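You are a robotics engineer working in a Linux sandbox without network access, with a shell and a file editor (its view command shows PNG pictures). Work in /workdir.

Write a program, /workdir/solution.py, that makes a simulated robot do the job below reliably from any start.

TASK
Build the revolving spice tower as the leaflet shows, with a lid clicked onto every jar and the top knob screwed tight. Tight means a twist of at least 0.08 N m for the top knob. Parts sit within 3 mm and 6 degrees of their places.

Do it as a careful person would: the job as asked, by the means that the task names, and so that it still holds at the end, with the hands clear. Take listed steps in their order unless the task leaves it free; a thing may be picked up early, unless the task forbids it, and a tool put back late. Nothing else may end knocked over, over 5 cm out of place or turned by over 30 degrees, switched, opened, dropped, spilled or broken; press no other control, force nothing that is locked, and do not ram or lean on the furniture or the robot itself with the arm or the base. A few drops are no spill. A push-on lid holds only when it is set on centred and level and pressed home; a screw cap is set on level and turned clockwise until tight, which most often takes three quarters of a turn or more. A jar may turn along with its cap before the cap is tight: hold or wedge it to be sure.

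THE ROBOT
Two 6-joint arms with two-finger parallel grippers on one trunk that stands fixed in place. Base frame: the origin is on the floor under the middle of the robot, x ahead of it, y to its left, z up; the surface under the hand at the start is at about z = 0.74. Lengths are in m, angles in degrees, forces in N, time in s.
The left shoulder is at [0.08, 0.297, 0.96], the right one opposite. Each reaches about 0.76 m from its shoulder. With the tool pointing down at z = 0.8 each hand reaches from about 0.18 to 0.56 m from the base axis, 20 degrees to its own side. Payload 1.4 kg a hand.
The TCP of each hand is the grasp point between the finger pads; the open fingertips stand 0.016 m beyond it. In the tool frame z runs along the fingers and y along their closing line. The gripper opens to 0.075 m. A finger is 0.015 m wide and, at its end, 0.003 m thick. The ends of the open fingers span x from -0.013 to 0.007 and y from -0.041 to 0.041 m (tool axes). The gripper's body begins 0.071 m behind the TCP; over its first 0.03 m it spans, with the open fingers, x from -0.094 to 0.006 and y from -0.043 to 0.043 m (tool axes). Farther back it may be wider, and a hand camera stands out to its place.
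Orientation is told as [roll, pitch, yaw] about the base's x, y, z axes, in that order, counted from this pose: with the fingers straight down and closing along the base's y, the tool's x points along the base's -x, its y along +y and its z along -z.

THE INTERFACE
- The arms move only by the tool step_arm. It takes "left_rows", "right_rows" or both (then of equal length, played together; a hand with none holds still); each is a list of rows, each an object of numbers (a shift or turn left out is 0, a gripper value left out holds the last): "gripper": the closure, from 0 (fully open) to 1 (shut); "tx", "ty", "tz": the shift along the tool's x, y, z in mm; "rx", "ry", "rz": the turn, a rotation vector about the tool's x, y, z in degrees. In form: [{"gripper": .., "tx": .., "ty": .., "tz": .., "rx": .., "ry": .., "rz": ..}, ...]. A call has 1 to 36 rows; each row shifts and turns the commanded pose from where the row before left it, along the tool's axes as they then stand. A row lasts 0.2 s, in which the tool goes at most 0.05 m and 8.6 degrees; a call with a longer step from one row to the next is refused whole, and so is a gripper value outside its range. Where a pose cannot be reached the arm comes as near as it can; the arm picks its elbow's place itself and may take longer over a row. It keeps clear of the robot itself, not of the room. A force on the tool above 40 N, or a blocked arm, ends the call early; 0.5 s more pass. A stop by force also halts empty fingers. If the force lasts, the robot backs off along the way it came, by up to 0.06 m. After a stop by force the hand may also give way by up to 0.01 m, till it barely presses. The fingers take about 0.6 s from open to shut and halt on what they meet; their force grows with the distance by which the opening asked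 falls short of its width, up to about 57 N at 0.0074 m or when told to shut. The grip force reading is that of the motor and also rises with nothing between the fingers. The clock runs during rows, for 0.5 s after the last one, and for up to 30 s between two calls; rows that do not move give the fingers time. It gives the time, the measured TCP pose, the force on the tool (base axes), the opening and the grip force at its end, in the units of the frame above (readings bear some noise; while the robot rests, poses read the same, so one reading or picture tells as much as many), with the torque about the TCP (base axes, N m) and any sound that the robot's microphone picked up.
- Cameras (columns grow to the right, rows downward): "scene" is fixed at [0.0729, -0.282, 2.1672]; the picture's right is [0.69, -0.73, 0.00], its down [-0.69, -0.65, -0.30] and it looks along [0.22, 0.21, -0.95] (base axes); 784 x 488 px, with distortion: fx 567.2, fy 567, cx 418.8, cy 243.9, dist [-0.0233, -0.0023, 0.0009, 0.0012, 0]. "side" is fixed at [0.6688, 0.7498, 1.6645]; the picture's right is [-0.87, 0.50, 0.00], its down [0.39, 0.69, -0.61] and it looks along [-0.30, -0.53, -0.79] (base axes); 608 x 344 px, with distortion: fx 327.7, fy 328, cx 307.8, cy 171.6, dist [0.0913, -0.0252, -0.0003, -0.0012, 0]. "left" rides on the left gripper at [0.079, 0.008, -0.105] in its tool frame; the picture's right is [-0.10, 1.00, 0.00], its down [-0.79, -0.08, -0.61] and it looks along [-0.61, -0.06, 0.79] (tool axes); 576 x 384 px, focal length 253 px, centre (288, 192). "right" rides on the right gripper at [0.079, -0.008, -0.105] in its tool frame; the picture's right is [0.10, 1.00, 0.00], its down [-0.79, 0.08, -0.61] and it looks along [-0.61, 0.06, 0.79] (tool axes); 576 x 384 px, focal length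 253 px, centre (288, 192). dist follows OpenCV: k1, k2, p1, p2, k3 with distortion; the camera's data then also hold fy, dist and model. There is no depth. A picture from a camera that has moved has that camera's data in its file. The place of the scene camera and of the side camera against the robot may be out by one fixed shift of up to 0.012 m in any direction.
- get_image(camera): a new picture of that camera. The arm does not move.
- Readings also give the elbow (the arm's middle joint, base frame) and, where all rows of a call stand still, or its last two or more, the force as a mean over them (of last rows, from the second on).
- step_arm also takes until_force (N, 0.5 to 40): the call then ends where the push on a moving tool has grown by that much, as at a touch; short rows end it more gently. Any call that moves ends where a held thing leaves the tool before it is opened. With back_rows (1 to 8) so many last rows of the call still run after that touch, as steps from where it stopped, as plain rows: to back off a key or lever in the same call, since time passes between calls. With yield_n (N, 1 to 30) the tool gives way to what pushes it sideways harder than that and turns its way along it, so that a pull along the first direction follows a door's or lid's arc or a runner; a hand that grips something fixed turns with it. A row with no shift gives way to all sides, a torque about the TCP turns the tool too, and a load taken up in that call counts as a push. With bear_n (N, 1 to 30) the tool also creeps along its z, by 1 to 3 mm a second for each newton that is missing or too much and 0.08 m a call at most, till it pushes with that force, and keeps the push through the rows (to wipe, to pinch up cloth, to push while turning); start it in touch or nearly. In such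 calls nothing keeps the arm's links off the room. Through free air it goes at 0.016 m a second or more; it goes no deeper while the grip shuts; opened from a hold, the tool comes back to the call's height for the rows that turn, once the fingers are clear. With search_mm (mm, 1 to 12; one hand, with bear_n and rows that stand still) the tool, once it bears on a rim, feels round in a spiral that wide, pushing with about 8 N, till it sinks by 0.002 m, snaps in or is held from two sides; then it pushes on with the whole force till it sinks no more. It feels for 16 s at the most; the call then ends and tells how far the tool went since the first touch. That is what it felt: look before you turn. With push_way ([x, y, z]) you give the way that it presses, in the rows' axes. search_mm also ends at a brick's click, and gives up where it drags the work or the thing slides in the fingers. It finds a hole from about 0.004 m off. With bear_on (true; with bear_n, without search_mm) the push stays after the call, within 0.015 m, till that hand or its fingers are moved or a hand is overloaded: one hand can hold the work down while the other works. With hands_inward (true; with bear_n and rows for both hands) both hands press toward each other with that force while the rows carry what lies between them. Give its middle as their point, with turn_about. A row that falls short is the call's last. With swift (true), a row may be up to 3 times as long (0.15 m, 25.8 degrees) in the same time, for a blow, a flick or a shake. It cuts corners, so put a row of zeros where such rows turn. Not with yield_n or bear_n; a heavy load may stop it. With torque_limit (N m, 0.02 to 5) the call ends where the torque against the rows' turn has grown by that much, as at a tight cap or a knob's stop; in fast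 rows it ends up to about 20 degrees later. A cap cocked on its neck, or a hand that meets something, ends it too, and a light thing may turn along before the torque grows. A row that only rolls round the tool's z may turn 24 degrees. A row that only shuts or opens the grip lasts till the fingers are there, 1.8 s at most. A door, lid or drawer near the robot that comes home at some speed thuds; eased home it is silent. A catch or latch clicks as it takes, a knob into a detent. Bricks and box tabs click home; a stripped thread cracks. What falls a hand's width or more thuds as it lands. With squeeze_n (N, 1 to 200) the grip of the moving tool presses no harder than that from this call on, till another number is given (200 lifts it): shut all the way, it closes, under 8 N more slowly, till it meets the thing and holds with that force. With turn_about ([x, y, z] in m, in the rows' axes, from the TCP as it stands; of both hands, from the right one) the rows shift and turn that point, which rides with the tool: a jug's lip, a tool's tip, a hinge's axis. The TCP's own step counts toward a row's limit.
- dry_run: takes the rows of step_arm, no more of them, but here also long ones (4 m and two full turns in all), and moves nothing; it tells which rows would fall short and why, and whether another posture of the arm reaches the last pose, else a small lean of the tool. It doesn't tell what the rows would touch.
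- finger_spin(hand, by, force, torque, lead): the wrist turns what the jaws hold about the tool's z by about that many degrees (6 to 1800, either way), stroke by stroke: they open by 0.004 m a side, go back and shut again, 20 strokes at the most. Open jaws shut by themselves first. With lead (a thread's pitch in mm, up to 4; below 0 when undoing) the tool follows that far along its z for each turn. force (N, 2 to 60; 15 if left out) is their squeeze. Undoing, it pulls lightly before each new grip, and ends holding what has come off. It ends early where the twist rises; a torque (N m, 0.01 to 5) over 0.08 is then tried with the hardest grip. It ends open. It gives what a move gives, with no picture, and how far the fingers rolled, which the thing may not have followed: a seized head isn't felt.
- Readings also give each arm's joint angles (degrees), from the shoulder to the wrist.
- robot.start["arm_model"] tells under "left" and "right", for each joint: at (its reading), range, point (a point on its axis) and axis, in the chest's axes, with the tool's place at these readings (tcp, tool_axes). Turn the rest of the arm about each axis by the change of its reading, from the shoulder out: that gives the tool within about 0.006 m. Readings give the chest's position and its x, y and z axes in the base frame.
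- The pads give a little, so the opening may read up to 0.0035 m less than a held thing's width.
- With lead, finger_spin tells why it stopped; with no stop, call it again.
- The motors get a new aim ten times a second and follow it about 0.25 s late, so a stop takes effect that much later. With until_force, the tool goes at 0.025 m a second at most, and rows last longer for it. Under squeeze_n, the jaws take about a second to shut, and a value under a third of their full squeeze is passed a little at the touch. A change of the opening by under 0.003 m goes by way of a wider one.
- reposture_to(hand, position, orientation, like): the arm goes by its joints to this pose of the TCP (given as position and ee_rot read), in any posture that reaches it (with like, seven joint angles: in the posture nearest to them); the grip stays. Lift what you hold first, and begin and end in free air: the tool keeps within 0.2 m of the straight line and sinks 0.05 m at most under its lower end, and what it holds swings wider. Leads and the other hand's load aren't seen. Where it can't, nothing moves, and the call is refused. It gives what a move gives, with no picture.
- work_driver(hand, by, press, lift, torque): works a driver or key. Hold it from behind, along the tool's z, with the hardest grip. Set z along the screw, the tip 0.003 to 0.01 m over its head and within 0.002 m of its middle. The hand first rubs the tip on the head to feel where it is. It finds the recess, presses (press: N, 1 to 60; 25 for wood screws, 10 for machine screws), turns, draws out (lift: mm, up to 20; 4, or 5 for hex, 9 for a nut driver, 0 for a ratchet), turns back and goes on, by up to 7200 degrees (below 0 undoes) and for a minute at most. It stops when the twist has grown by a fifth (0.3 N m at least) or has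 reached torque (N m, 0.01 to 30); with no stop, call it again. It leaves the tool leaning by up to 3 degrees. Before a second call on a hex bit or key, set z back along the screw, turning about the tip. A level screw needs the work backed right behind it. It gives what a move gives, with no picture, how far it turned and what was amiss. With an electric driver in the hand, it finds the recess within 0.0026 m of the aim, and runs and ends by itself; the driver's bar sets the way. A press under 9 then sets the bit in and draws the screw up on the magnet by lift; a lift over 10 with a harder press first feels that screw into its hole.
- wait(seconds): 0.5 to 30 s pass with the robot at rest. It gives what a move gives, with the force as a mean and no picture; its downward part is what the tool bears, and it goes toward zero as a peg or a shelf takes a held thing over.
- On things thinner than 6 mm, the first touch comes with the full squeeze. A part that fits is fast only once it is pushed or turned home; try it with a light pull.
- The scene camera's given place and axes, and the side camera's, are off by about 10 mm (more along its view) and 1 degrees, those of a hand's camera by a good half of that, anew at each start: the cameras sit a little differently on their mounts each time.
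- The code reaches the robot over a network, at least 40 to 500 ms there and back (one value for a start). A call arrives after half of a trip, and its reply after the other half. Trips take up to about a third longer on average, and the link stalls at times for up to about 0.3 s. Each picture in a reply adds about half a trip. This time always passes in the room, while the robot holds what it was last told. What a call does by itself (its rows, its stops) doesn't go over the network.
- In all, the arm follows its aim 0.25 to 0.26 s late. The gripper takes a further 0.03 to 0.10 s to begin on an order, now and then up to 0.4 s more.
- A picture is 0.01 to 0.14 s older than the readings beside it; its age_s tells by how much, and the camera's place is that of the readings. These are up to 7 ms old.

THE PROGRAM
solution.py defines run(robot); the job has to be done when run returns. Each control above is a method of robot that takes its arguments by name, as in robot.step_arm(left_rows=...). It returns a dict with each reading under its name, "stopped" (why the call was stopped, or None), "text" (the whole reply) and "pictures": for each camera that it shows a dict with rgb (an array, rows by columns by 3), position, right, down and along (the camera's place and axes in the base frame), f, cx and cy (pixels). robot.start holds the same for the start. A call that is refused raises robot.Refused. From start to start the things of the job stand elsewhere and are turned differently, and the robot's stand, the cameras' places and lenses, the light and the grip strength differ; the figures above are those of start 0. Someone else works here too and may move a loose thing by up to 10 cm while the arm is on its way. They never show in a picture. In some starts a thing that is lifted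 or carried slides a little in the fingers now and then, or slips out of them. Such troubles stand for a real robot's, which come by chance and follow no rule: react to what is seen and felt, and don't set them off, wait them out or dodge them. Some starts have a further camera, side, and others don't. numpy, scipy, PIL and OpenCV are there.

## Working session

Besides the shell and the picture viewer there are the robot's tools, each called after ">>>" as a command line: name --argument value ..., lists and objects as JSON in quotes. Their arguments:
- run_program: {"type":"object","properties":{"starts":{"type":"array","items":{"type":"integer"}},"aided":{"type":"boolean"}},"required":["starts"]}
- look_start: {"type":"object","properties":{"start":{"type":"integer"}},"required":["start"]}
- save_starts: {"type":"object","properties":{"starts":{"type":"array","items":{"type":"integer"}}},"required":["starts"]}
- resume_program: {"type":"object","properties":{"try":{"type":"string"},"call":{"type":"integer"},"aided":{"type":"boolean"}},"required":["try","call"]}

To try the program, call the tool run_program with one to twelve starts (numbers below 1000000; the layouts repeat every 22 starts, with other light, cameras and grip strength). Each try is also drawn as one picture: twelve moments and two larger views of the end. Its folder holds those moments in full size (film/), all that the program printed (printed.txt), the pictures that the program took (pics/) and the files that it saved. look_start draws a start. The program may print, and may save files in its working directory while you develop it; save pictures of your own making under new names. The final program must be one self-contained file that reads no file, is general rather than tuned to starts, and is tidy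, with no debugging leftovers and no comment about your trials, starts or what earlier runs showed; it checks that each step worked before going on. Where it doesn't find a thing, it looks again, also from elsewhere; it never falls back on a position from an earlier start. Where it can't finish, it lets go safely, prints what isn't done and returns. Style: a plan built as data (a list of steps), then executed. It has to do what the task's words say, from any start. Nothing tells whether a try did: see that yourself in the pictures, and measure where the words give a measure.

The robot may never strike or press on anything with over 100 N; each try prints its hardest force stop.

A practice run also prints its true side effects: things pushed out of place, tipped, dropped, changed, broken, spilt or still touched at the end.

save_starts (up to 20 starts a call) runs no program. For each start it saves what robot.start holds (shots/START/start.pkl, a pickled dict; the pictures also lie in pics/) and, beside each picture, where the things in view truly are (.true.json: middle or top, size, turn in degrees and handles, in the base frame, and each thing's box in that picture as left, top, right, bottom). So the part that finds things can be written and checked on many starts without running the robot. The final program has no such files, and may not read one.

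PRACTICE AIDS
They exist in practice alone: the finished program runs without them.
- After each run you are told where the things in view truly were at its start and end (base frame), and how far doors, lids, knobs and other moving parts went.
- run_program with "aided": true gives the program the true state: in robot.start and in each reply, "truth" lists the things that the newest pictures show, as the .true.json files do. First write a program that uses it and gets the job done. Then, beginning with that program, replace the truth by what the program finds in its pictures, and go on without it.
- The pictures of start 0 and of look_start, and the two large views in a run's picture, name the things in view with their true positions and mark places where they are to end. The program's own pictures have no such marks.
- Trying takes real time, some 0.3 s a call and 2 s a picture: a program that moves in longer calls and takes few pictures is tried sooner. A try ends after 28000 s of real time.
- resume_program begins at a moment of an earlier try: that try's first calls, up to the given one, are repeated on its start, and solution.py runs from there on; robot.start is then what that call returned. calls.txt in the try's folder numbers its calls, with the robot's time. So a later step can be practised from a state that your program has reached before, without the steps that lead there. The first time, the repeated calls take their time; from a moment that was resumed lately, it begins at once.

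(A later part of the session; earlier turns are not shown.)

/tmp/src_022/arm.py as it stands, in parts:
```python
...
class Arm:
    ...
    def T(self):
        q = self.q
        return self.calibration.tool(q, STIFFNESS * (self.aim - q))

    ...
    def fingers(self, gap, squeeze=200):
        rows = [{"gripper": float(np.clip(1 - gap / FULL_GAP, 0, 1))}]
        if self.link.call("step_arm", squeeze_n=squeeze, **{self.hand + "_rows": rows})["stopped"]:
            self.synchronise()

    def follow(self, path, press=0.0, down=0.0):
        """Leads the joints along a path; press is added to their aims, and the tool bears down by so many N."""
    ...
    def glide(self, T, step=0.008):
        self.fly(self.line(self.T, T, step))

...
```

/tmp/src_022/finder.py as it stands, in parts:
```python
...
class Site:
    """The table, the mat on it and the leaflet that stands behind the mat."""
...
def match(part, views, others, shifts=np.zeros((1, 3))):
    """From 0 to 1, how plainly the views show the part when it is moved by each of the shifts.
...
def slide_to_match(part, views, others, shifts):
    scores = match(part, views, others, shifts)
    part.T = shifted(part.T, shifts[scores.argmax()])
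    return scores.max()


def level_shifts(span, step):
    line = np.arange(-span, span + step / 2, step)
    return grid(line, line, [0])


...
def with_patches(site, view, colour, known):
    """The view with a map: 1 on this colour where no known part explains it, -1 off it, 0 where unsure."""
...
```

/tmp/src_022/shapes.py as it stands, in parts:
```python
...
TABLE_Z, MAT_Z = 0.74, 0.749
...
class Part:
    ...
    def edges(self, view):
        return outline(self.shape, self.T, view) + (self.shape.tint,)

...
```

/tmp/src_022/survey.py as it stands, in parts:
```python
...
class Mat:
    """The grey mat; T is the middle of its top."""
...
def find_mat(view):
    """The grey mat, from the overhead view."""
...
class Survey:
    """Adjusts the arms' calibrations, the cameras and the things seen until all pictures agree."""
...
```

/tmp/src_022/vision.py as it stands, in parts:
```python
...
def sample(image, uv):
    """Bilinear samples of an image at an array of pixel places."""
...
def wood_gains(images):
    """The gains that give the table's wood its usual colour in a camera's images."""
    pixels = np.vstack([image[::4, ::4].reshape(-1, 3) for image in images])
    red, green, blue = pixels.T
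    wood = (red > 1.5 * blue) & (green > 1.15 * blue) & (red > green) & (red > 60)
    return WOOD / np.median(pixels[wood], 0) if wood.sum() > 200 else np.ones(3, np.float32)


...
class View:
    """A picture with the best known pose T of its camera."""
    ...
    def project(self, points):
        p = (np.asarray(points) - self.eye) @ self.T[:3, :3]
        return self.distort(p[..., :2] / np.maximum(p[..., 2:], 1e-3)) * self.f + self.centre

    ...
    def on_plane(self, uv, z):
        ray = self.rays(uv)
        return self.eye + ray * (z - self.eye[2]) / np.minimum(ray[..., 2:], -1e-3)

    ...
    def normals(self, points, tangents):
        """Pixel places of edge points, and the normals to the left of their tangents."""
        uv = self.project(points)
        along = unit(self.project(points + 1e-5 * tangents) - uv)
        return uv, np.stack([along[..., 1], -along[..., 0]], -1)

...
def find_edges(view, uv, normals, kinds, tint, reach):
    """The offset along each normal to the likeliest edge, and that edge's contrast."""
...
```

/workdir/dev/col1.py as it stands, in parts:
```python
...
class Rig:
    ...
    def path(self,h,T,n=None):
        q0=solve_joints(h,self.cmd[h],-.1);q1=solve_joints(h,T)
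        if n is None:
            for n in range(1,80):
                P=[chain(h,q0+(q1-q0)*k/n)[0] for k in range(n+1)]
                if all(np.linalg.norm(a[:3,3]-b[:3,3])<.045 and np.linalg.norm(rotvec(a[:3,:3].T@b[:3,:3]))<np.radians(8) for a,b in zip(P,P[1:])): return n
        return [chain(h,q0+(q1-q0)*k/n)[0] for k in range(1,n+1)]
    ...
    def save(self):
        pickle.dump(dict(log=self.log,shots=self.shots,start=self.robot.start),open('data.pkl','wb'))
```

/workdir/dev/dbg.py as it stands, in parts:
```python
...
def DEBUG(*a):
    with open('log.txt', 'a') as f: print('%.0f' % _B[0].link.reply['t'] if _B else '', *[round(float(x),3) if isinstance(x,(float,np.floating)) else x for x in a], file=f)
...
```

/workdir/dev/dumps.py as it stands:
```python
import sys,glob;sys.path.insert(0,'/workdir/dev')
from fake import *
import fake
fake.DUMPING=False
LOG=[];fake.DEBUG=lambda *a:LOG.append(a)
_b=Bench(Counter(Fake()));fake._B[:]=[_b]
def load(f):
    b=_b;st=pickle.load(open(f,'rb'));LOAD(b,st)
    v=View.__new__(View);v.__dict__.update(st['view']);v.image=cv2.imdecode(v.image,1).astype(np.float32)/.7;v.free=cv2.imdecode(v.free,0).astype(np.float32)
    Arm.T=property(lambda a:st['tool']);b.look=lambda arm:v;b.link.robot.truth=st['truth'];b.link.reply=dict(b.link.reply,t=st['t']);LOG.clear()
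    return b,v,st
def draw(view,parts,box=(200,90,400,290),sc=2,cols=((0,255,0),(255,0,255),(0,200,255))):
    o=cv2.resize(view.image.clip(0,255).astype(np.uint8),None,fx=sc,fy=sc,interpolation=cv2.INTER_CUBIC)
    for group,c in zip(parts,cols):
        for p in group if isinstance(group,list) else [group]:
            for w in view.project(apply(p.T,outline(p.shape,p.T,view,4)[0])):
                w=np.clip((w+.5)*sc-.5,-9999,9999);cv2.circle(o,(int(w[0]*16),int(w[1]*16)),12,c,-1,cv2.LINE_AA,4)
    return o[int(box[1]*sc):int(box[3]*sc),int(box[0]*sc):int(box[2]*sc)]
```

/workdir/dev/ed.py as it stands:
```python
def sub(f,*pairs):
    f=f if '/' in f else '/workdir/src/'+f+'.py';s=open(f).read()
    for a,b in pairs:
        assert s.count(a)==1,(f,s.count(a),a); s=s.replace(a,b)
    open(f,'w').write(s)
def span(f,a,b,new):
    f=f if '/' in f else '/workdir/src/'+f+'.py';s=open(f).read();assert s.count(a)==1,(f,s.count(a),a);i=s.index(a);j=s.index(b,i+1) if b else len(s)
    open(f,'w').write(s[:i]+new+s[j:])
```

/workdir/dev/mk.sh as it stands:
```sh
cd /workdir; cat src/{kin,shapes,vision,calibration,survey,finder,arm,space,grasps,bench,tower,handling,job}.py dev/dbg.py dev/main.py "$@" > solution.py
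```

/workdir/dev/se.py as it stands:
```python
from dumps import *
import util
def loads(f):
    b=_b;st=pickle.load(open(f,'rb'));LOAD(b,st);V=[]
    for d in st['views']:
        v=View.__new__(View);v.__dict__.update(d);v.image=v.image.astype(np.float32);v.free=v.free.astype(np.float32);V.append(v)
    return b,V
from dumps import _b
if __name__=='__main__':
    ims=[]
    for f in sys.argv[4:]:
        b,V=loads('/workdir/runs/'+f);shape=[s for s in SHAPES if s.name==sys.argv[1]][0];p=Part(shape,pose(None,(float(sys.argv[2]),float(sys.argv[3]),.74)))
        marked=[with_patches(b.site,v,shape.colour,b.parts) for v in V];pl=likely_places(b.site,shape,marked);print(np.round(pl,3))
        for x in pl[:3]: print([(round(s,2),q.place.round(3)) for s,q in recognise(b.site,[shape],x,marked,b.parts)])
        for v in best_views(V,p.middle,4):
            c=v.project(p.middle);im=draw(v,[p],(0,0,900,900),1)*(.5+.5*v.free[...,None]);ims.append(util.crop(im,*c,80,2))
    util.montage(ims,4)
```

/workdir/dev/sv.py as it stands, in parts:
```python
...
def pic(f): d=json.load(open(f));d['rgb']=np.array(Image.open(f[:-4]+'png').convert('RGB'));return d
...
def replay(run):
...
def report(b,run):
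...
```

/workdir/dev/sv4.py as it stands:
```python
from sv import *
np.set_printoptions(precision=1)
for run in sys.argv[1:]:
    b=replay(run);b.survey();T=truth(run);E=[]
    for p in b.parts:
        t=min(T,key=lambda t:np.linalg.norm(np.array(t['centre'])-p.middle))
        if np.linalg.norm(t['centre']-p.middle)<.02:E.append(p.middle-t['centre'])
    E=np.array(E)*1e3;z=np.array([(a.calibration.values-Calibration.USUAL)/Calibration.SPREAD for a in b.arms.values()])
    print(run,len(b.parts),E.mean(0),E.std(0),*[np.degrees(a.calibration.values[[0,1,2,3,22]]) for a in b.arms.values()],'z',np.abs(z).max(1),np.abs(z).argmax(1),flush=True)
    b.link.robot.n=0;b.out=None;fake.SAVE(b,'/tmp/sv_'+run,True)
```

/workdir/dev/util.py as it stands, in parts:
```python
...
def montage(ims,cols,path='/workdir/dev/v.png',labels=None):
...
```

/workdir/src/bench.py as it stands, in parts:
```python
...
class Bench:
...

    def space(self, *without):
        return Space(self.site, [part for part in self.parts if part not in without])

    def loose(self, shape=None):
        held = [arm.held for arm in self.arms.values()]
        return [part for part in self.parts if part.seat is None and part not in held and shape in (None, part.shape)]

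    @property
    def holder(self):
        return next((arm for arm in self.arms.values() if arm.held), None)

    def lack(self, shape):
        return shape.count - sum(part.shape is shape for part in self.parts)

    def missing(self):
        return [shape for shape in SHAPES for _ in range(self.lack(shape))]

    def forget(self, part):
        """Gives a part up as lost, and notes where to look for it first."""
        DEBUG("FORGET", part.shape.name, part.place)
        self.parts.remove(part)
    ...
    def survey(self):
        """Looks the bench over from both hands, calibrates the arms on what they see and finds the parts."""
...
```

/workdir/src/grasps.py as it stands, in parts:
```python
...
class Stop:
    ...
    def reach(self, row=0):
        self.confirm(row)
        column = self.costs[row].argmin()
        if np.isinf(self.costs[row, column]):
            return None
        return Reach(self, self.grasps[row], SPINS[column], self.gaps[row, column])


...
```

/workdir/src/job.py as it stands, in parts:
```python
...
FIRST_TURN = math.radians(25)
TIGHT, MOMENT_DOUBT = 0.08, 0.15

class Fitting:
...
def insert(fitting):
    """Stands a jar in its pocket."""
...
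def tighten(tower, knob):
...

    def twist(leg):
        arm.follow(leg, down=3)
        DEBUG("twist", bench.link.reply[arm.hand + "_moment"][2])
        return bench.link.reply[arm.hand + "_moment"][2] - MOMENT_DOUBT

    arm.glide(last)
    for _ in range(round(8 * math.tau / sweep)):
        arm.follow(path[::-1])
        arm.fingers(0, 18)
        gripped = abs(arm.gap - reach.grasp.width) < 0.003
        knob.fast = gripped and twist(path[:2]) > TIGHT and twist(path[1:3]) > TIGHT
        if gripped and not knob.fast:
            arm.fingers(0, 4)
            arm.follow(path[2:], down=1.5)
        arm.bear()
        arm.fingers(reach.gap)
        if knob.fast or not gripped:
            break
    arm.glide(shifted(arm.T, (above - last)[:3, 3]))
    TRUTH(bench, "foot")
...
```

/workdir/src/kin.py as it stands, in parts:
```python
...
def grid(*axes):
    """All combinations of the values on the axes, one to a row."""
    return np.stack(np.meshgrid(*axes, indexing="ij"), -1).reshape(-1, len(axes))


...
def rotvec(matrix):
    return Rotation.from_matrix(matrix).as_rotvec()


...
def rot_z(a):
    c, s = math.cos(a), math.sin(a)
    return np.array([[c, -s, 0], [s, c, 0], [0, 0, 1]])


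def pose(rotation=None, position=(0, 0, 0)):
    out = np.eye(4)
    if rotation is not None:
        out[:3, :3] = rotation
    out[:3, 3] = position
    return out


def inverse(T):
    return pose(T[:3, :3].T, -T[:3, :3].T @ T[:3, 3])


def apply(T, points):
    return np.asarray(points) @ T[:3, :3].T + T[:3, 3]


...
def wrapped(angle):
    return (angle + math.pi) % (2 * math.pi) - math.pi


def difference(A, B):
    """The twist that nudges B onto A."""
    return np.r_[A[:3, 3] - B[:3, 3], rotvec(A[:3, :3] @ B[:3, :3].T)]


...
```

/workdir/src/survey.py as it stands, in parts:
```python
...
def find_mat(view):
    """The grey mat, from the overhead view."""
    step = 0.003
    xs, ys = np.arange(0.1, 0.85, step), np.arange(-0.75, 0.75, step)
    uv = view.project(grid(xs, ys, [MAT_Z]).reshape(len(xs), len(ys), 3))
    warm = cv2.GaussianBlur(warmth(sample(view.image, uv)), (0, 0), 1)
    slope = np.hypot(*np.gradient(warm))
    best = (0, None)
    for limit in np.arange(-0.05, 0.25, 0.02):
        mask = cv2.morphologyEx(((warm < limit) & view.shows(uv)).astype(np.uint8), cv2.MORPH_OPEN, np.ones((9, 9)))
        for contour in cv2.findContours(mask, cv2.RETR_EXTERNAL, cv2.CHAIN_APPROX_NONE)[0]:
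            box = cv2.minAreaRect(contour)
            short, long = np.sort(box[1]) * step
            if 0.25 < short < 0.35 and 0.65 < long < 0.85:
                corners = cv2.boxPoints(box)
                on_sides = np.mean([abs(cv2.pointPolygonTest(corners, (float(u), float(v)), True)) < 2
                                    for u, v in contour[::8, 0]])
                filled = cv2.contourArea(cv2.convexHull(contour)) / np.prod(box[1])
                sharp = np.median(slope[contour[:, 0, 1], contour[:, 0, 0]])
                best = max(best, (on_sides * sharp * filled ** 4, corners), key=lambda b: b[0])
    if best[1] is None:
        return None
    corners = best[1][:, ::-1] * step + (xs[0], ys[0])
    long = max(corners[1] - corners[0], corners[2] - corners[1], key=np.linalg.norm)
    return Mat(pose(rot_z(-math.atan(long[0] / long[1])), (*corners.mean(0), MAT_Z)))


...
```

View /workdir/runs/024_start144/film.png

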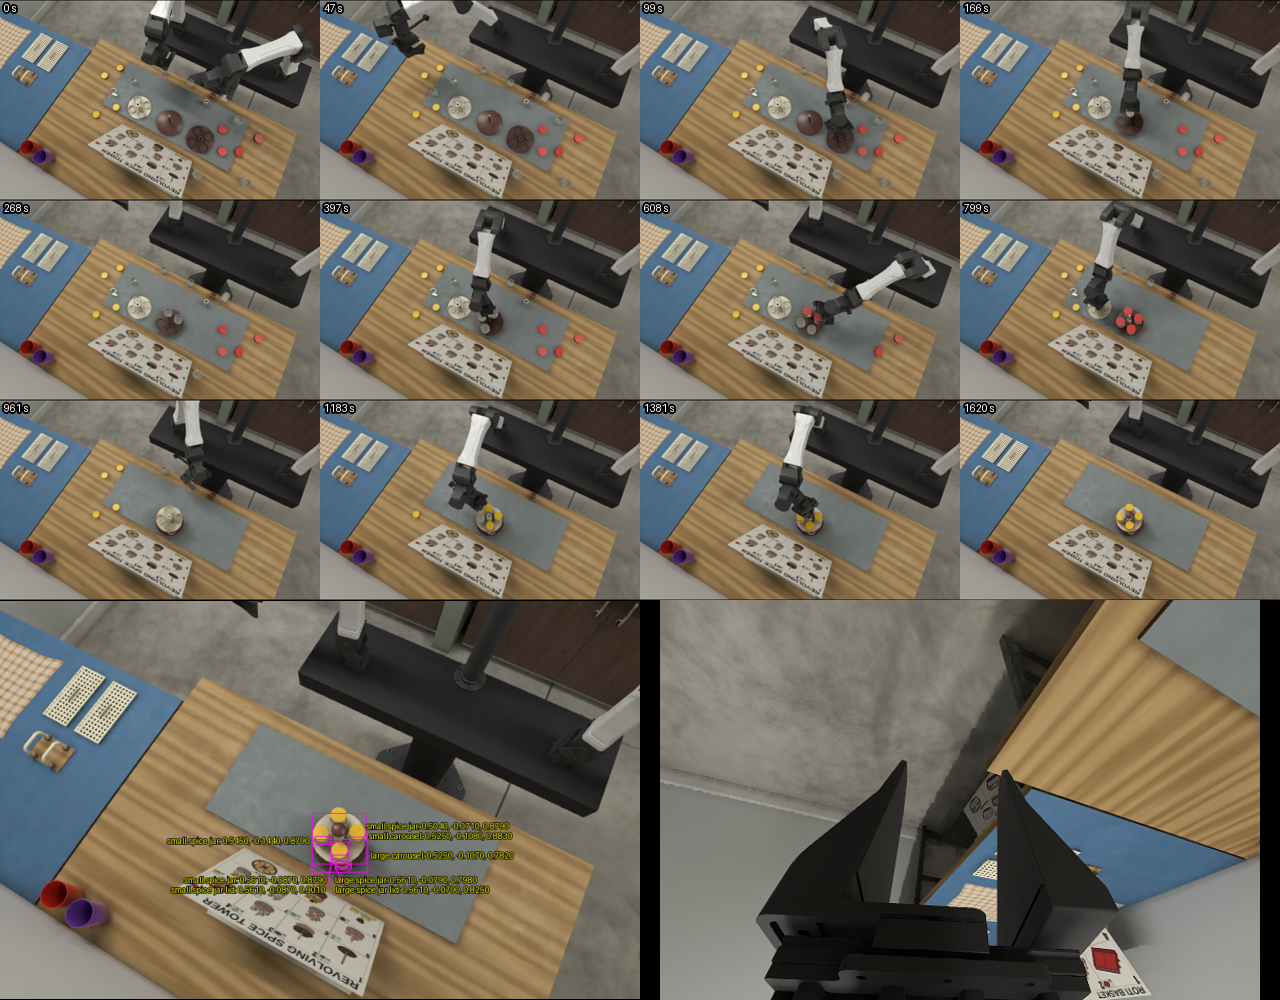

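```bash
cd /workdir/dev; cat sv.py; python3 se.py "spacer tube" 0.344 0.255 024_start141/search0167.pkl; sed -n 125,250p ../src/survey.py
```

```text
# replays a run's survey offline
import sys,glob,json;sys.path.insert(0,'/workdir/dev')
from fake import *
import fake,util
fake.DUMPING=False;LOG=[];fake.DEBUG=lambda *a:LOG.append(a)
def pic(f): d=json.load(open(f));d['rgb']=np.array(Image.open(f[:-4]+'png').convert('RGB'));return d
def truth(run):
    n=int(run.split('start')[1])%22;f=glob.glob('/workdir/shots/%d/pics/*scene.true.json'%n)
    d=json.load(open(f[0]));return d if isinstance(d,list) else [v for v in d.values() if isinstance(v,list)][0]
def replay(run):
    D='/workdir/runs/'+run;F=sorted(f for f in glob.glob(D+'/pics/*.json') if 'true' not in f);L=[]
    F.sort(key=lambda f:int(os.path.basename(f).split('_')[0]))
    with open(D+'/lag.pkl','rb') as f:
        try:
            while len(L)<40: L.append(pickle.load(f))
        except EOFError: pass
    r=Fake();r.start=dict(r.start);b=Bench(Counter(r));fake._B[:]=[b];b.V=[]
    b.link.picture=lambda c:pic([f for f in F if c in f][1]);b.park=lambda *a:0
    def tour(arm,space,sights):
        out=[]
        for f in [f for f in F if arm.hand in os.path.basename(f)][1:9]:
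            v=View(arm.hand,pic(f));e=lambda l:np.linalg.norm(apply(chain(arm.hand,l[2])[0],arm.calibration.mount[:3,3])-v.eye)
            l=min([l for l in L if l[0]==arm.hand][:9],key=e);v.q=l[2];v.drive=STIFFNESS*(l[3]-l[2]);out.append(v)
        M=np.mean([inverse(chain(arm.hand,v.q)[0])@v.T for v in out],0);arm.calibration.mount=arm.given=pose(rot(rotvec(M[:3,:3])),M[:3,3]);b.V+=out
        return out
    b.tour=tour
    return b
def report(b,run):
    T=truth(run);P=[];Q=[]
    for p in b.parts:
        t=min(T,key=lambda t:np.linalg.norm(np.array(t['centre'])-p.middle))
        if np.linalg.norm(t['centre']-p.middle)<.035:P.append(p.middle);Q.append(t['centre'])
    P,Q=np.array(P),np.array(Q);R=Rotation.align_vectors(Q-Q.mean(0),P-P.mean(0))[0];res=(Q-Q.mean(0)-R.apply(P-P.mean(0)))*1e3
    print(run,len(b.parts),len(P),'shift',((Q-P).mean(0)*1e3).round(1),'rot',R.as_rotvec(degrees=True).round(2),'res',res.std(0).round(1),np.abs(res).max().round(1))
    for a in b.arms.values():
        c=a.calibration;print('  ',a.hand,'mount',(c.mount[:3,3]*1e3).round(1),(difference(c.mount,a.given)*[1e3,1e3,1e3,57.3,57.3,57.3]).round(1),'z',((c.values-c.USUAL)/c.SPREAD).round(1))
if __name__=='__main__':
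    for run in sys.argv[1:]:
        b=replay(run);b.survey();report(b,run)
[[ 0.353 -0.106  0.769]
 [ 0.329 -0.038  0.76 ]
 [ 0.353  0.258  0.769]
 [ 0.329 -0.106  0.76 ]
 [ 0.641 -0.046  0.769]
 [ 0.353 -0.038  0.769]
 [ 0.645 -0.09   0.76 ]
 [ 0.641  0.15   0.769]
 [ 0.641  0.29   0.769]
 [ 0.645  0.082  0.76 ]
 [ 0.641 -0.17   0.769]
 [ 0.641  0.038  0.769]
 [ 0.645  0.01   0.76 ]
 [ 0.641 -0.258  0.769]
 [ 0.349  0.066  0.769]
 [ 0.349 -0.27   0.769]
 [ 0.349 -0.174  0.769]
 [ 0.349  0.166  0.769]
 [ 0.353  0.402  0.769]
 [ 0.569  0.094  0.769]
 [ 0.569 -0.298  0.769]]
[(np.float64(0.21), array([ 0.364, -0.107,  0.746])), (np.float64(0.27), array([ 0.334, -0.111,  0.74 ])), (np.float64(0.33), array([ 0.335, -0.104,  0.74 ])), (np.float64(0.34), array([ 0.378, -0.115,  0.753])), (np.float64(0.28), array([ 0.325, -0.115,  0.747])), (np.float64(0.28), array([ 0.365, -0.075,  0.751]))]
[(np.float64(0.2), array([ 0.357, -0.04 ,  0.742])), (np.float64(0.37), array([ 0.331, -0.035,  0.74 ])), (np.float64(0.37), array([ 0.331, -0.035,  0.74 ])), (np.float64(0.35), array([ 0.323, -0.025,  0.752])), (np.float64(0.4), array([ 0.356, -0.071,  0.751])), (np.float64(0.37), array([ 0.325, -0.025,  0.75 ]))]
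[(np.float64(0.4), array([0.369, 0.253, 0.747])), (np.float64(0.54), array([0.344, 0.255, 0.745])), (np.float64(0.64), array([0.344, 0.255, 0.74 ])), (np.float64(0.28), array([0.355, 0.248, 0.761])), (np.float64(0.29), array([0.35 , 0.244, 0.748])), (np.float64(0.26), array([0.349, 0.279, 0.753]))]
    if best[1] is None:
        return None
    corners = best[1][:, ::-1] * step + (xs[0], ys[0])
    long = max(corners[1] - corners[0], corners[2] - corners[1], key=np.linalg.norm)
    return Mat(pose(rot_z(-math.atan(long[0] / long[1])), (*corners.mean(0), MAT_Z)))


class Survey:
    """Adjusts the arms' calibrations, the cameras and the things seen until all pictures agree."""

    FIXED_CAMERA = np.array([0.012] * 3 + [0.018] * 3)
    HAND_CAMERA = np.array([0.0004] * 3 + [0.0015] * 3)

    def __init__(self, views, calibrations, mat):
        self.views, self.calibrations, self.mat = views, calibrations, mat

    def expected(self, view):
        """Where the calibration puts a hand's camera, and how that moves with each of its values."""
        cal = self.calibrations[view.camera]
        T = cal.tool(view.q, view.drive) @ cal.mount
        moves = [difference(cal.tool(view.q, view.drive, cal.values + step) @ cal.mount, T)
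                 for step in 1e-5 * np.eye(len(cal.values))]
        return T, np.array(moves).T / 1e-5

    def match_lids(self, hand, lids):
        """Pairs the lid blobs in a hand's views with the lids, as one error of the arm best explains."""
        pairs, spread = [], self.calibrations[hand].SPREAD
        for view in (v for v in self.views if v.camera == hand):
            by_values = self.expected(view)[1] * spread
            for number, (shape, uv) in enumerate(lid_blobs(view)):
                for lid in (l for l in lids if l.shape is shape):
                    seen = Sighting(view, lid, np.tile(UP * shape.height / 2, (2, 1)), uv, np.eye(2), 1.5)
                    miss, by_camera, by_lid = seen.misses()
                    x, y = lid.place[:2] - (0.45, 0)
                    by_scene = by_lid[:, :2] @ [[0.03, 0, -0.02 * y, 0.02 * x], [0, 0.03, 0.02 * x, 0.02 * y]]
                    pairs.append((seen, (id(view), number), miss, np.hstack([by_camera @ by_values, by_scene])))
        if not pairs:
            return []
        misses, slopes = np.array([p[2] for p in pairs]), np.array([p[3] for p in pairs])
        same_blob = np.array([[a[1] == b[1] for a in pairs] for b in pairs])
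        best = (0, [])
        for first in range(len(pairs)):
            error, cover = np.zeros(slopes.shape[2]), np.eye(slopes.shape[2])
            left, chosen, merit = np.ones(len(pairs), bool), [], 0
            while left.any():
                miss = misses + slopes @ error
                doubt = np.linalg.inv(slopes @ cover @ slopes.transpose(0, 2, 1) + 4.0 ** 2 * np.eye(2))
                surprise = np.where(left, np.einsum("ni,nij,nj->n", miss, doubt, miss), np.inf)
                k = surprise.argmin() if chosen else first
                if surprise[k] > 12:
                    break
                gain = cover @ slopes[k].T @ doubt[k]
                error, cover = error - gain @ miss[k], cover - gain @ slopes[k] @ cover
                chosen.append(pairs[k][0])
                merit += 12 - surprise[k]
                left &= ~same_blob[k]
            best = max(best, (merit, chosen), key=lambda b: b[0])
        return best[1]

    def adjust(self, sightings, slack, tolerance, rounds=2):
        """Gauss-Newton over everything; slack tells how far each thing may be nudged in a round."""
        hands = [h for h in self.calibrations if any(v.camera == h for v in self.views)]
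        slack = {**slack, self.mat: (1, 1, FIRM, FIRM, FIRM, 1)}
        items = self.views + list(slack)
        index = {id(item): np.arange(6) + 6 * k for k, item in enumerate(items)}
        width = len(Calibration.USUAL)
        index.update({h: np.arange(width) + 6 * len(items) + width * k for k, h in enumerate(hands)})
        size = 6 * len(items) + width * len(hands)
        for _ in range(rounds):
            H, g = np.zeros((size, size)), np.zeros(size)

            def add(keys, J, miss, weight):
                at = np.concatenate([index[key] for key in keys])
                H[np.ix_(at, at)] += J.T * weight @ J
                g[at] += J.T * weight @ miss

            for seen in sightings:
                miss, by_camera, by_thing = seen.misses()
                add((id(seen.view), id(seen.thing)), np.hstack([by_camera, by_thing]), miss,
                    1 / (1 + (miss / tolerance) ** 2) / seen.noise ** 2)
            for view in self.views:
                if view.camera in hands:
                    T, by_values = self.expected(view)
                    add((id(view), view.camera), np.hstack([np.eye(6), -by_values]), difference(view.T, T),
                        self.HAND_CAMERA ** -2)
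                else:
                    add((id(view),), np.eye(6), difference(view.T, view.given), self.FIXED_CAMERA ** -2)
            for hand in hands:
                cal = self.calibrations[hand]
                add((hand,), np.eye(width), cal.values - cal.USUAL, cal.SPREAD ** -2)
            for thing, loose in slack.items():
                add((id(thing),), np.eye(6), np.zeros(6), np.asarray(loose) ** -2.0)
            step = -np.linalg.solve(H, g)
            for item in items:
                item.T = nudged(item.T, step[index[id(item)]])
            for hand in hands:
                self.calibrations[hand].values += step[index[hand]]

    def polish(self, slack, reaches):
        """Adjusts everything to the edges of the mat and of these parts."""
        for reach in reaches:
            sightings = [seen for view in self.views for thing in [*slack, self.mat]
                         if (seen := sight(view, thing, slack, reach))]
            self.adjust(sightings, slack, reach / 4)
        return sightings

    def begin(self, overhead):
        """A first calibration, on the lids and the sides of the mat."""
        lids, sightings = [], []
        for shape, uv in lid_blobs(overhead):
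            lid = Part(shape, pose(None, overhead.on_plane(uv, MAT_Z + 0.003) - UP * shape.height / 2))
            lid.T[2, 3] = np.interp(self.mat.depth(lid.place), (-0.02, 0.005), (TABLE_Z, MAT_Z))
            lids.append(lid)
            sightings.append(Sighting(overhead, lid, np.tile(UP * shape.height / 2, (2, 1)), uv, np.eye(2), 0.7))
        for hand in self.calibrations:
            sightings += self.match_lids(hand, lids)
        lids = [lid for lid in lids if sum(seen.thing is lid for seen in sightings) > 1]
        sightings = [seen for seen in sightings if seen.thing in lids]
        sightings.append(sight(overhead, self.mat, lids, 8))
        slack = {lid: (1, 1, FIRM, FIRM, FIRM, FIRM) for lid in lids}
        for tolerance in (100, 10, 3):
            self.adjust(sightings, slack, tolerance)
        for lid in lids:
            if -0.03 < self.mat.depth(lid.place) < 0.01:
                slack[lid] = (1, 1, 0.003, 0.1, 0.1, FIRM)
        return self.polish(slack, (10, 6, 4, 3))
```

View /workdir/dev/v.png

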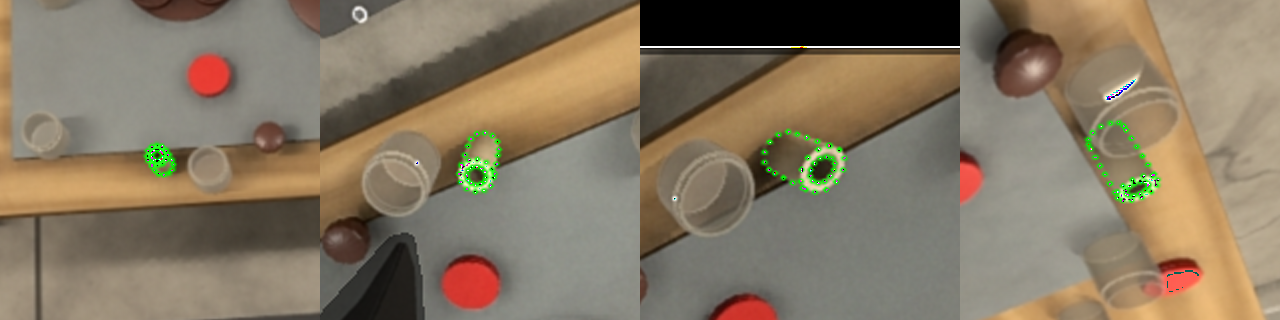

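```bash
cd /workdir/dev; sed -n 1,59p ../src/vision.py; cat > /tmp/m.py <<'EOF'
import sys;sys.path.insert(0,'/workdir/dev')
from se import *
b,V=loads('/workdir/runs/024_start141/search0167.pkl')
ims=[]
for k in (16,4,5,7):
    v=V[k];m=with_patches(b.site,v,'glass',b.parts)
    ims.append(np.vstack([cv2.resize(v.image.clip(0,255).astype(np.uint8),(384,256)),cv2.resize(np.repeat((m.patches*127+128).astype(np.uint8)[...,None],3,2),(384,256))]))
Image.fromarray(np.hstack(ims)).save('/workdir/dev/v.png')
print([a.gains for a in b.arms.values()])
EOF
python3 /tmp/m.py
```

```text
# ---------------------------------------------------------------- pictures

GLINT, CREASE, RIM, PALE_RIM = range(4)
WOOD = np.array([170, 130, 82], np.float32)
EITHER_WAY = np.array([[0.33, 1.0], [0.34, 0.0], [0.33, -1.0]], np.float32)


def sample(image, uv):
    """Bilinear samples of an image at an array of pixel places."""
    count = np.size(uv) // 2
    places = np.zeros(((count // 256 + 1) * 256, 2), np.float32)
    places[:count] = np.reshape(uv, (-1, 2))
    out = cv2.remap(image, places.clip(-1e4, 1e4).reshape(-1, 256, 2), None, cv2.INTER_LINEAR,
                    borderMode=cv2.BORDER_REPLICATE)
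    return out.reshape((-1,) + image.shape[2:])[:count].reshape(np.shape(uv)[:-1] + image.shape[2:])


def ramp(value, low, high):
    return np.clip((value - low) / (high - low), 0, 1)


def wood_gains(images):
    """The gains that give the table's wood its usual colour in a camera's images."""
    pixels = np.vstack([image[::4, ::4].reshape(-1, 3) for image in images])
    red, green, blue = pixels.T
    wood = (red > 1.5 * blue) & (green > 1.15 * blue) & (red > green) & (red > 60)
    return WOOD / np.median(pixels[wood], 0) if wood.sum() > 200 else np.ones(3, np.float32)


def warmth(image):
    return (image[..., 0] - image[..., 2]) / (image[..., 0] + image[..., 2] + 8)


def colour_share(image, colour):
    """From 0 to 1, how surely each pixel is red, brown or yellow; glare changes little in it."""
    red, green, blue = np.moveaxis(image, -1, 0)
    if colour == "yellow":
        return ramp(green - 1.3 * blue, 34, 52) * (red > green)
    redness = red - 1.8 * green + 0.8 * blue
    vivid = np.maximum(ramp(redness, 52, 78), ramp(redness / (green + 15), 0.9, 1.3))
    return vivid if colour == "red" else ramp(redness / np.minimum(green + 20, 100), 0.08, 0.16) * (1 - vivid)


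class View:
    """A picture with the best known pose T of its camera."""

    def __init__(self, camera, picture, gains=1):
        self.camera = camera
        self.image = cv2.GaussianBlur(np.asarray(picture["rgb"], np.float32), (0, 0), 0.6) * gains
        axes = np.array([picture["right"], picture["down"], picture["along"]], float).T
        self.T = self.given = pose(rot(rotvec(axes)), picture["position"])
        self.f = np.array([picture["f"], picture.get("fy", picture["f"])], float)
        self.centre = np.array([picture["cx"], picture["cy"]]) - 0.5
        self.dist = np.asarray(picture["dist"], float) if picture.get("dist") is not None else None
        self.free = np.zeros(self.image.shape[:2], np.float32)
        self.free[3:-3, 3:-3] = 1
        self.patches = None

[array([1.144, 1.154, 1.189], dtype=float32), array([1.156, 1.184, 1.198], dtype=float32)]
```

View /workdir/dev/v.png

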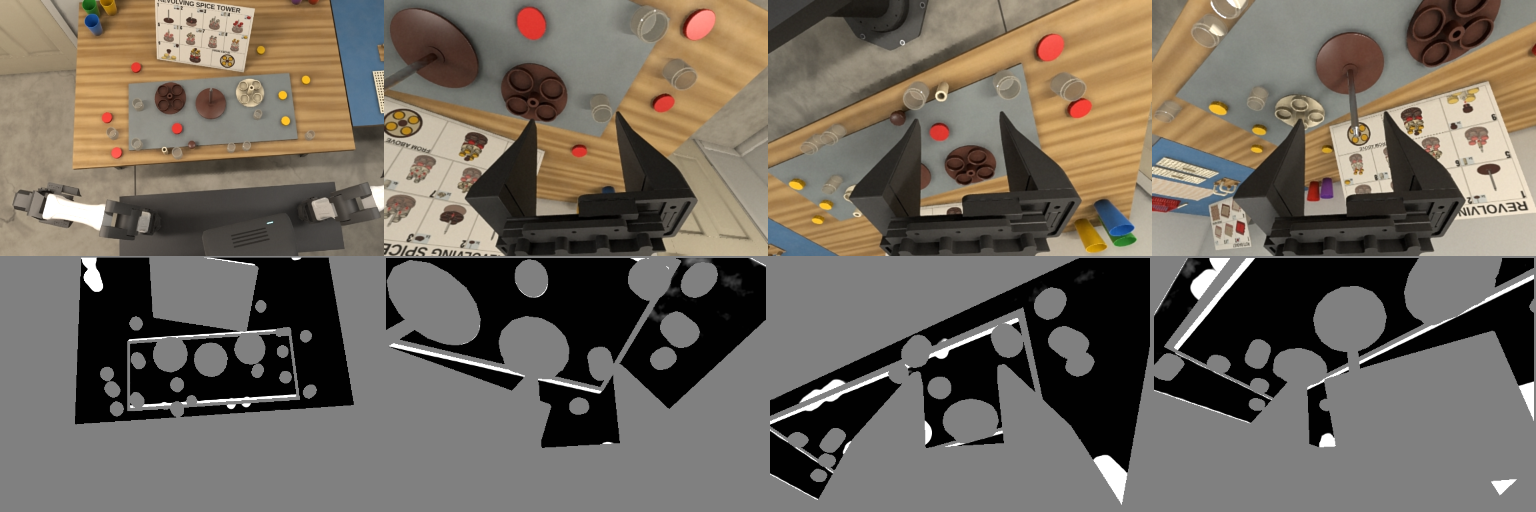

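```bash
cd /workdir/dev; ls ../shots | tr '\n' ' '; cat > /tmp/m.py <<'EOF'
import sys;sys.path.insert(0,'/workdir/dev')
from dumps import *
import inspect
for n in range(22):
    s=pickle.load(open(f'/workdir/shots/{n}/start.pkl','rb'));p=s['pictures']['scene']
    v=View('scene',p,wood_gains([np.float32(p['rgb'])]));m=find_mat(v)
    if m is None: print(n,None);continue
    pts,tan,kinds,tint=m.edges(v);W=apply(m.T,pts);uv,nn=v.normals(W,tan@m.T[:3,:3].T)
    off,c=find_edges(v,uv,nn,kinds,tint,12)
    P=np.array([apply(inverse(m.T),v.on_plane(u,w[2])) for u,w in zip(uv+off[:,None]*nn,W)]).reshape(4,40,3)
    site=Site(v,m)
    print(n,(m.T[:2,3]*1e3).round(),np.degrees(rotvec(m.T[:3,:3]))[2].round(1),'depth %.0f length %.0f'%(1e3*(np.median(P[3,:,0])-np.median(P[1,:,0])),1e3*(np.median(P[2,:,1])-np.median(P[0,:,1]))),'front',(site.front[:,0]*1e3).round())
EOF
python3 /tmp/m.py
```

```text
0 1 10 11 12 13 14 15 16 17 18 19 2 20 21 3 4 5 6 7 8 9 0 None
1 [ 459. -583.] -90.0 depth 304 length 751 front [250. 255.]
2 None
3 None
4 [514. -15.] -0.3 depth 302 length 763 front [304. 310.]
5 None
6 [513. -54.] 0.9 depth 299 length 756 front [318. 297.]
7 [444.  46.] -0.6 depth 304 length 766 front [229. 243.]
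8 [497. -56.] -0.4 depth 302 length 763 front [284. 293.]
9 None
10 [389. 127.] 0.8 depth 305 length 769 front [184. 172.]
11 [553.  19.] -0.7 depth 298 length 758 front [335. 359.]
12 None
13 [416. 251.] 0.8 depth 303 length 769 front [214. 202.]
14 None
15 None
16 None
17 None
18 [476. -71.] -0.0 depth 302 length 762 front [263. 268.]
19 None
20 None
21 None/workdir/solution.py:685: RuntimeWarning: divide by zero encountered in scalar divide
  return Mat(pose(rot_z(-math.atan(long[0] / long[1])), (*corners.mean(0), MAT_Z)))
```

```bash
cd /workdir/dev; cat > /tmp/m.py <<'EOF'
import sys;sys.path.insert(0,'/workdir/dev')
from sv import *
seen={}
for D in sorted(glob.glob('/workdir/runs/*_start*'),reverse=True):
    n=int(D.split('start')[1])%22
    F=sorted([f for f in glob.glob(D+'/pics/*scene.json')],key=lambda f:int(os.path.basename(f).split('_')[0]))
    if n in seen or len(F)<2: continue
    p=pic(F[1]);v=View('scene',p,wood_gains([np.float32(p['rgb'])]));m=find_mat(v)
    if m is None: continue
    pts,tan,kinds,tint=m.edges(v);W=apply(m.T,pts);uv,nn=v.normals(W,tan@m.T[:3,:3].T)
    off,c=find_edges(v,uv,nn,kinds,tint,12)
    P=np.array([apply(inverse(m.T),v.on_plane(u,w[2])) for u,w in zip(uv+off[:,None]*nn,W)]).reshape(4,40,3)
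    site=Site(v,m)
    seen[n]=(n,D[14:],(m.T[:2,3]*1e3).round(),np.degrees(rotvec(m.T[:3,:3]))[2].round(1),'depth %.0f length %.0f'%(1e3*(np.median(P[3,:,0])-np.median(P[1,:,0])),1e3*(np.median(P[2,:,1])-np.median(P[0,:,1]))),'front',(site.front[:,0]*1e3).round())
for n in range(22): print(*seen.get(n,(n,)))
miss=[n for n in range(22) if n not in seen]
ims=[]
for n in miss:
    p=pickle.load(open(f'/workdir/shots/{n}/start.pkl','rb'))['pictures']['scene'];v=View('scene',p)
    xs,ys=np.arange(.9,.1,-.002),np.arange(.75,-.75,-.002);o=sample(v.image,v.project(grid(xs,ys,[MAT_Z]).reshape(len(xs),len(ys),3))).astype(np.uint8);o[::50,::3]=(0,255,0);o[::3,::50]=(0,255,0);ims.append(o)
if ims: util.montage(ims,2,labels=[str(n) for n in miss])
EOF
python3 /tmp/m.py
```

```text
0 019_start44 [460. 123.] -0.0 depth 301 length 762 front [256. 251.]
1 019_start45 [447. 105.] 0.9 depth 297 length 755 front [248. 235.]
2 022_start90 [516.  35.] 0.3 depth 301 length 762 front [311. 307.]
3 019_start47 [415.  36.] -0.0 depth 299 length 757 front [208. 209.]
4 021_start70 [478.   2.] -0.4 depth 301 length 759 front [268. 275.]
5 022_start93 [478. -32.] -0.0 depth 298 length 759 front [285. 290.]
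6 022_start94 [514. -57.] 0.8 depth 301 length 763 front [317. 296.]
7 022_start95 [476.  62.] -0.0 depth 295 length 747 front [271. 274.]
8 024_start140 [499. -67.] 0.4 depth 303 length 763 front [293. 285.]
9 024_start141 [502.  19.] -0.0 depth 304 length 770 front [310. 310.]
10 019_start54 [419. 157.] 0.3 depth 304 length 769 front [214. 205.]
11 024_start143 [487.  82.] -0.0 depth 300 length 763 front [293. 290.]
12 024_start144 [449. -98.] -0.9 depth 306 length 773 front [229. 247.]
13 023_start123 [409. 235.] -0.0 depth 298 length 754 front [204. 200.]
14 023_start124 [555. -85.] 1.1 depth 303 length 769 front [359. 333.]
15 024_start147 [ 555. -121.] -0.2 depth 303 length 769 front [355. 350.]
16 024_start148 [482. 114.] 0.4 depth 297 length 756 front [296. 284.]
17
18
19 021_start41 [491. -84.] -0.4 depth 302 length 765 front [275. 286.]
20 021_start42 [503. -72.] -0.3 depth 298 length 758 front [294. 298.]
21
```

```bash
cd /workdir/dev; cat > /tmp/m.py <<'EOF'
import sys;sys.path.insert(0,'/workdir/dev')
from sv import *
b=replay('024_start141')
adj=Survey.adjust
def adjust(s,S,slack,tol,rounds=2):
    adj(s,S,slack,tol,rounds)
    v=s.views[0];m=s.mat
    pts,tan,kinds,tint=m.edges(v);W=apply(m.T,pts);uv,nn=v.normals(W,tan@m.T[:3,:3].T);off,c=find_edges(v,uv,nn,kinds,tint,14)
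    print(tol,(m.T[:2,3]*1e3).round(1),(difference(v.T,v.given)*[1e3,1e3,1e3,57,57,57]).round(1),np.median(off.reshape(4,40),1).round(1),np.median(c.reshape(4,40),1).round(), [len(x.points) for x in S if x.thing is m and x.view is v])
Survey.adjust=adjust
fm=fake.find_mat
def f(v):
    m=fm(v);pts,tan,kinds,tint=m.edges(v);W=apply(m.T,pts);uv,nn=v.normals(W,tan@m.T[:3,:3].T);off,c=find_edges(v,uv,nn,kinds,tint,14);print(m.T[:2,3]*1e3,np.median(off.reshape(4,40),1).round(1));return m
fake.find_mat=f
b.survey();report(b,'024_start141')
EOF
python3 /tmp/m.py
```

```text
[502.   19.5] [ 2.1 -9.6  2.2 10.2]
100 [485.8  39.7] [ -2.5  25.1 -17.2  -0.2   0.3   0.1] [  0.1 -10.    0.    9.6] [24. 20. 29. 30.] [99]
10 [485.3  39.7] [ -2.   24.  -16.9  -0.2   0.3   0.1] [  0.  -10.3   0.    9.8] [24. 20. 29. 30.] [99]
3 [483.3  39.8] [  0.3  14.  -15.4   0.2   0.4   0.1] [ -0.  -11.4   0.   10.6] [23. 20. 29. 30.] [99]
2.5 [487.5  40. ] [  7.9  13.8 -11.3   0.1   0.7   0.2] [ 0.2 -9.9  0.1  8.5] [24. 20. 29. 30.] [101]
1.5 [491.7  40.3] [  1.6   2.  -13.    0.6   0.5   0.2] [ 0.2 -8.4  0.   7.3] [24. 20. 28. 30.] [93]
1.0 [492.5  40.2] [  0.7   1.2 -13.4   0.6   0.4   0.2] [ 0.1 -8.   0.   7. ] [24. 20. 29. 30.] [91]
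0.75 [492.8  40.2] [  1.1   1.  -13.3   0.6   0.4   0.2] [ 0.1 -7.9  0.   6.8] [24. 20. 29. 30.] [86]
1.0 [495.2  40.1] [  6.6   2.4 -11.4   0.6   0.6   0.2] [ 0.2 -6.9  0.1  5.9] [24. 20. 29. 29.] [90]
0.75 [496.8  40.1] [  6.    2.5 -11.6   0.6   0.6   0.2] [ 0.2 -6.2  0.1  5.2] [23. 20. 29. 30.] [90]
0.625 [497.4  40.1] [  4.8   3.  -12.    0.6   0.6   0.2] [ 0.2 -6.   0.1  5. ] [23. 20. 29. 30.] [90]
024_start141 19 13 shift [-0.1 -0.2 -0.2] rot [-0.03 -0.04  0.06] res [0.3 0.5 0.2] 1.1
   left mount [  89.6    9.2 -113.2] [ 12.    0.9 -10.4  -0.2   0.2   0.1] z [-0.8 -0.3 -0.   0.4 -0.5  0.  -0.  -0.3  0.3  0.   0.1 -0.2 -0.1 -0.  -0.   0.6  0.2 -0.2  0.2 -0.3  0.3  0.6  0.9  0.  -0.2  0.5 -0.2]
   right mount [  81.7   -5.  -106.4] [ 3.4  3.1 -2.3 -0.6  0.2 -0.3] z [ 0.1 -1.9 -0.3 -0.5  0.5  1.1  0.  -0.8  0.7 -0.5 -0.1 -0.3  0.3 -0.2 -0.  -0.5 -0.1 -0.5 -0.3  0.3 -0.1 -0.6  1.8  0.  -0.1 -0.4  0.2]
```

```bash
cd /workdir; python3 - <<'EOF'
import sys; sys.path.insert(0,'/workdir/dev')
from ed import *
sub('survey',('''    return Mat(pose(rot_z(-math.atan(long[0] / long[1])), (*corners.mean(0), MAT_Z)))
''','''    turns = wrapped(-2 * math.atan2(*long)) / 2 + np.radians(np.arange(-5, 5.1, 0.4))
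    mats = [Mat(pose(rot_z(turn), (*corners.mean(0), MAT_Z))) for turn in turns]
    return max(mats, key=lambda mat: slide_to_match(mat, [view], [], level_shifts(0.05, 0.002)))
'''),('''    """The grey mat, from the overhead view."""''','''    """The grey mat, from the overhead view: roughly by its colour, then by its edges."""'''))
sub('job',("TIGHT, MOMENT_DOUBT = 0.08, 0.15","TIGHT, MOMENT_DOUBT = 0.08, 0.12"))
span('job','    def twist(leg):','        if gripped and not knob.fast:','''    def twist():
        """The least that the knob can have resisted a short twist with; where in doubt, a firmer grip tries again."""
        arm.follow(path[:2], down=3)
        if 0 < arm.moment[2] - MOMENT_DOUBT <= TIGHT:
            DEBUG("twist?", arm.moment[2])
            arm.fingers(0, 30)
            arm.follow(path[1:3], down=3)
        DEBUG("twist", arm.moment[2])
        return arm.moment[2] - MOMENT_DOUBT

    arm.glide(last)
    for _ in range(round(8 * math.tau / sweep)):
        arm.follow(path[::-1])
        arm.fingers(0, 18)
        gripped = abs(arm.gap - reach.grasp.width) < 0.003
        knob.fast = gripped and twist() > TIGHT
''')
sub('arm',('''    @property
    def T(self):''','''    @property
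    def moment(self):
        return self.link.reply[self.hand + "_moment"]

    @property
    def T(self):'''))
EOF
bash dev/mk.sh; cd dev; cat > /tmp/m.py <<'EOF'
import sys;sys.path.insert(0,'/workdir/dev')
from sv import *
out=[]
for D in sorted(glob.glob('/workdir/runs/*_start*'),reverse=True):
    F=sorted([f for f in glob.glob(D+'/pics/*scene.json')],key=lambda f:int(os.path.basename(f).split('_')[0]))
    if len(F)<2: continue
    p=pic(F[1]);v=View('scene',p,wood_gains([np.float32(p['rgb'])]));t=time.time();m=find_mat(v);t=time.time()-t
    if m is None: out.append(D[14:]+' None');continue
    pts,tan,kinds,tint=m.edges(v);W=apply(m.T,pts);uv,nn=v.normals(W,tan@m.T[:3,:3].T)
    off,c=find_edges(v,uv,nn,kinds,tint,14)
    out.append('%s %.1f/%.2f'%(D[14:].replace('start',''),np.abs(np.median(off.reshape(8,20),1)).max(),match(m,[v],[])[0]))
print('; '.join(out),t)
EOF
python3 /tmp/m.py; python3 sv4.py 024_start141
```

```text
024_148 1.4/0.90; 024_147 2.8/0.74; 024_144 6.4/0.67; 024_143 0.9/0.82; 024_141 2.3/0.77; 024_140 1.2/0.82; 023_125 2.8/0.75; 023_124 2.4/0.77; 023_123 1.5/0.89; 023_122 0.8/0.88; 023_121 1.0/0.82; 023_118 1.8/0.76; 022_95 5.1/0.68; 022_94 1.0/0.83; 022_93 1.2/0.89; 022_90 0.7/0.89; 022_102 2.8/0.78; 022_101 1.7/0.88; 021_80 0.8/0.91; 021_70 0.4/0.91; 021_58 7.4/0.67; 021_53 8.6/0.56; 021_42 0.8/0.88; 021_41 1.7/0.87; 019_58 7.4/0.67; 019_54 2.3/0.81; 019_48 0.7/0.91; 019_47 1.2/0.90; 019_45 1.3/0.89; 019_44 0.7/0.91; 018_36 6.3/0.62; 018_32 5.0/0.67; 018_26 2.1/0.86; 018_24 1.6/0.87; 018_23 2.3/0.81; 018_22 1.1/0.90; 017_32 5.0/0.67; 017_3 3.1/0.74; 017_25 8.8/0.61; 017_24 1.2/0.88; 017_23 2.3/0.81; 017_22 1.1/0.90; 016_32 5.0/0.67; 016_3 3.1/0.74; 016_23 2.3/0.81; 016_22 1.1/0.90; 012_32 5.0/0.67; 012_3 3.1/0.74; 012_23 2.3/0.81; 012_22 1.1/0.90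; 008_32 6.8/0.66; 008_31 1.3/0.88; 008_26 2.1/0.86; 008_24 1.2/0.88; 008_23 2.5/0.82; 008_22 1.1/0.90; 007_32 4.1/0.67; 007_31 1.3/0.88; 007_24 1.2/0.88; 007_23 2.3/0.81; 007_22 1.1/0.90; 005_35 1.5/0.90; 005_34 1.8/0.85; 005_33 7.3/0.54; 005_32 5.0/0.67; 005_30 1.5/0.80; 005_29 3.1/0.68; 005_28 1.1/0.82; 005_27 2.5/0.78; 005_26 1.9/0.86; 005_24 1.6/0.87; 005_23 2.2/0.81; 005_22 1.1/0.90; 004_9 0.5/0.90; 004_6 1.1/0.81; 004_3 3.1/0.74; 004_1 0.9/0.90 0.37362027168273926
024_start141 20 [0.4 0.2 0.2] [0.4 0.5 0.2] [-0.4  0.   0.1  1.  -0.7] [ 0.1 -0.5 -0.  -1.5 -0.4] z [0.7 2. ] [0 1]
```

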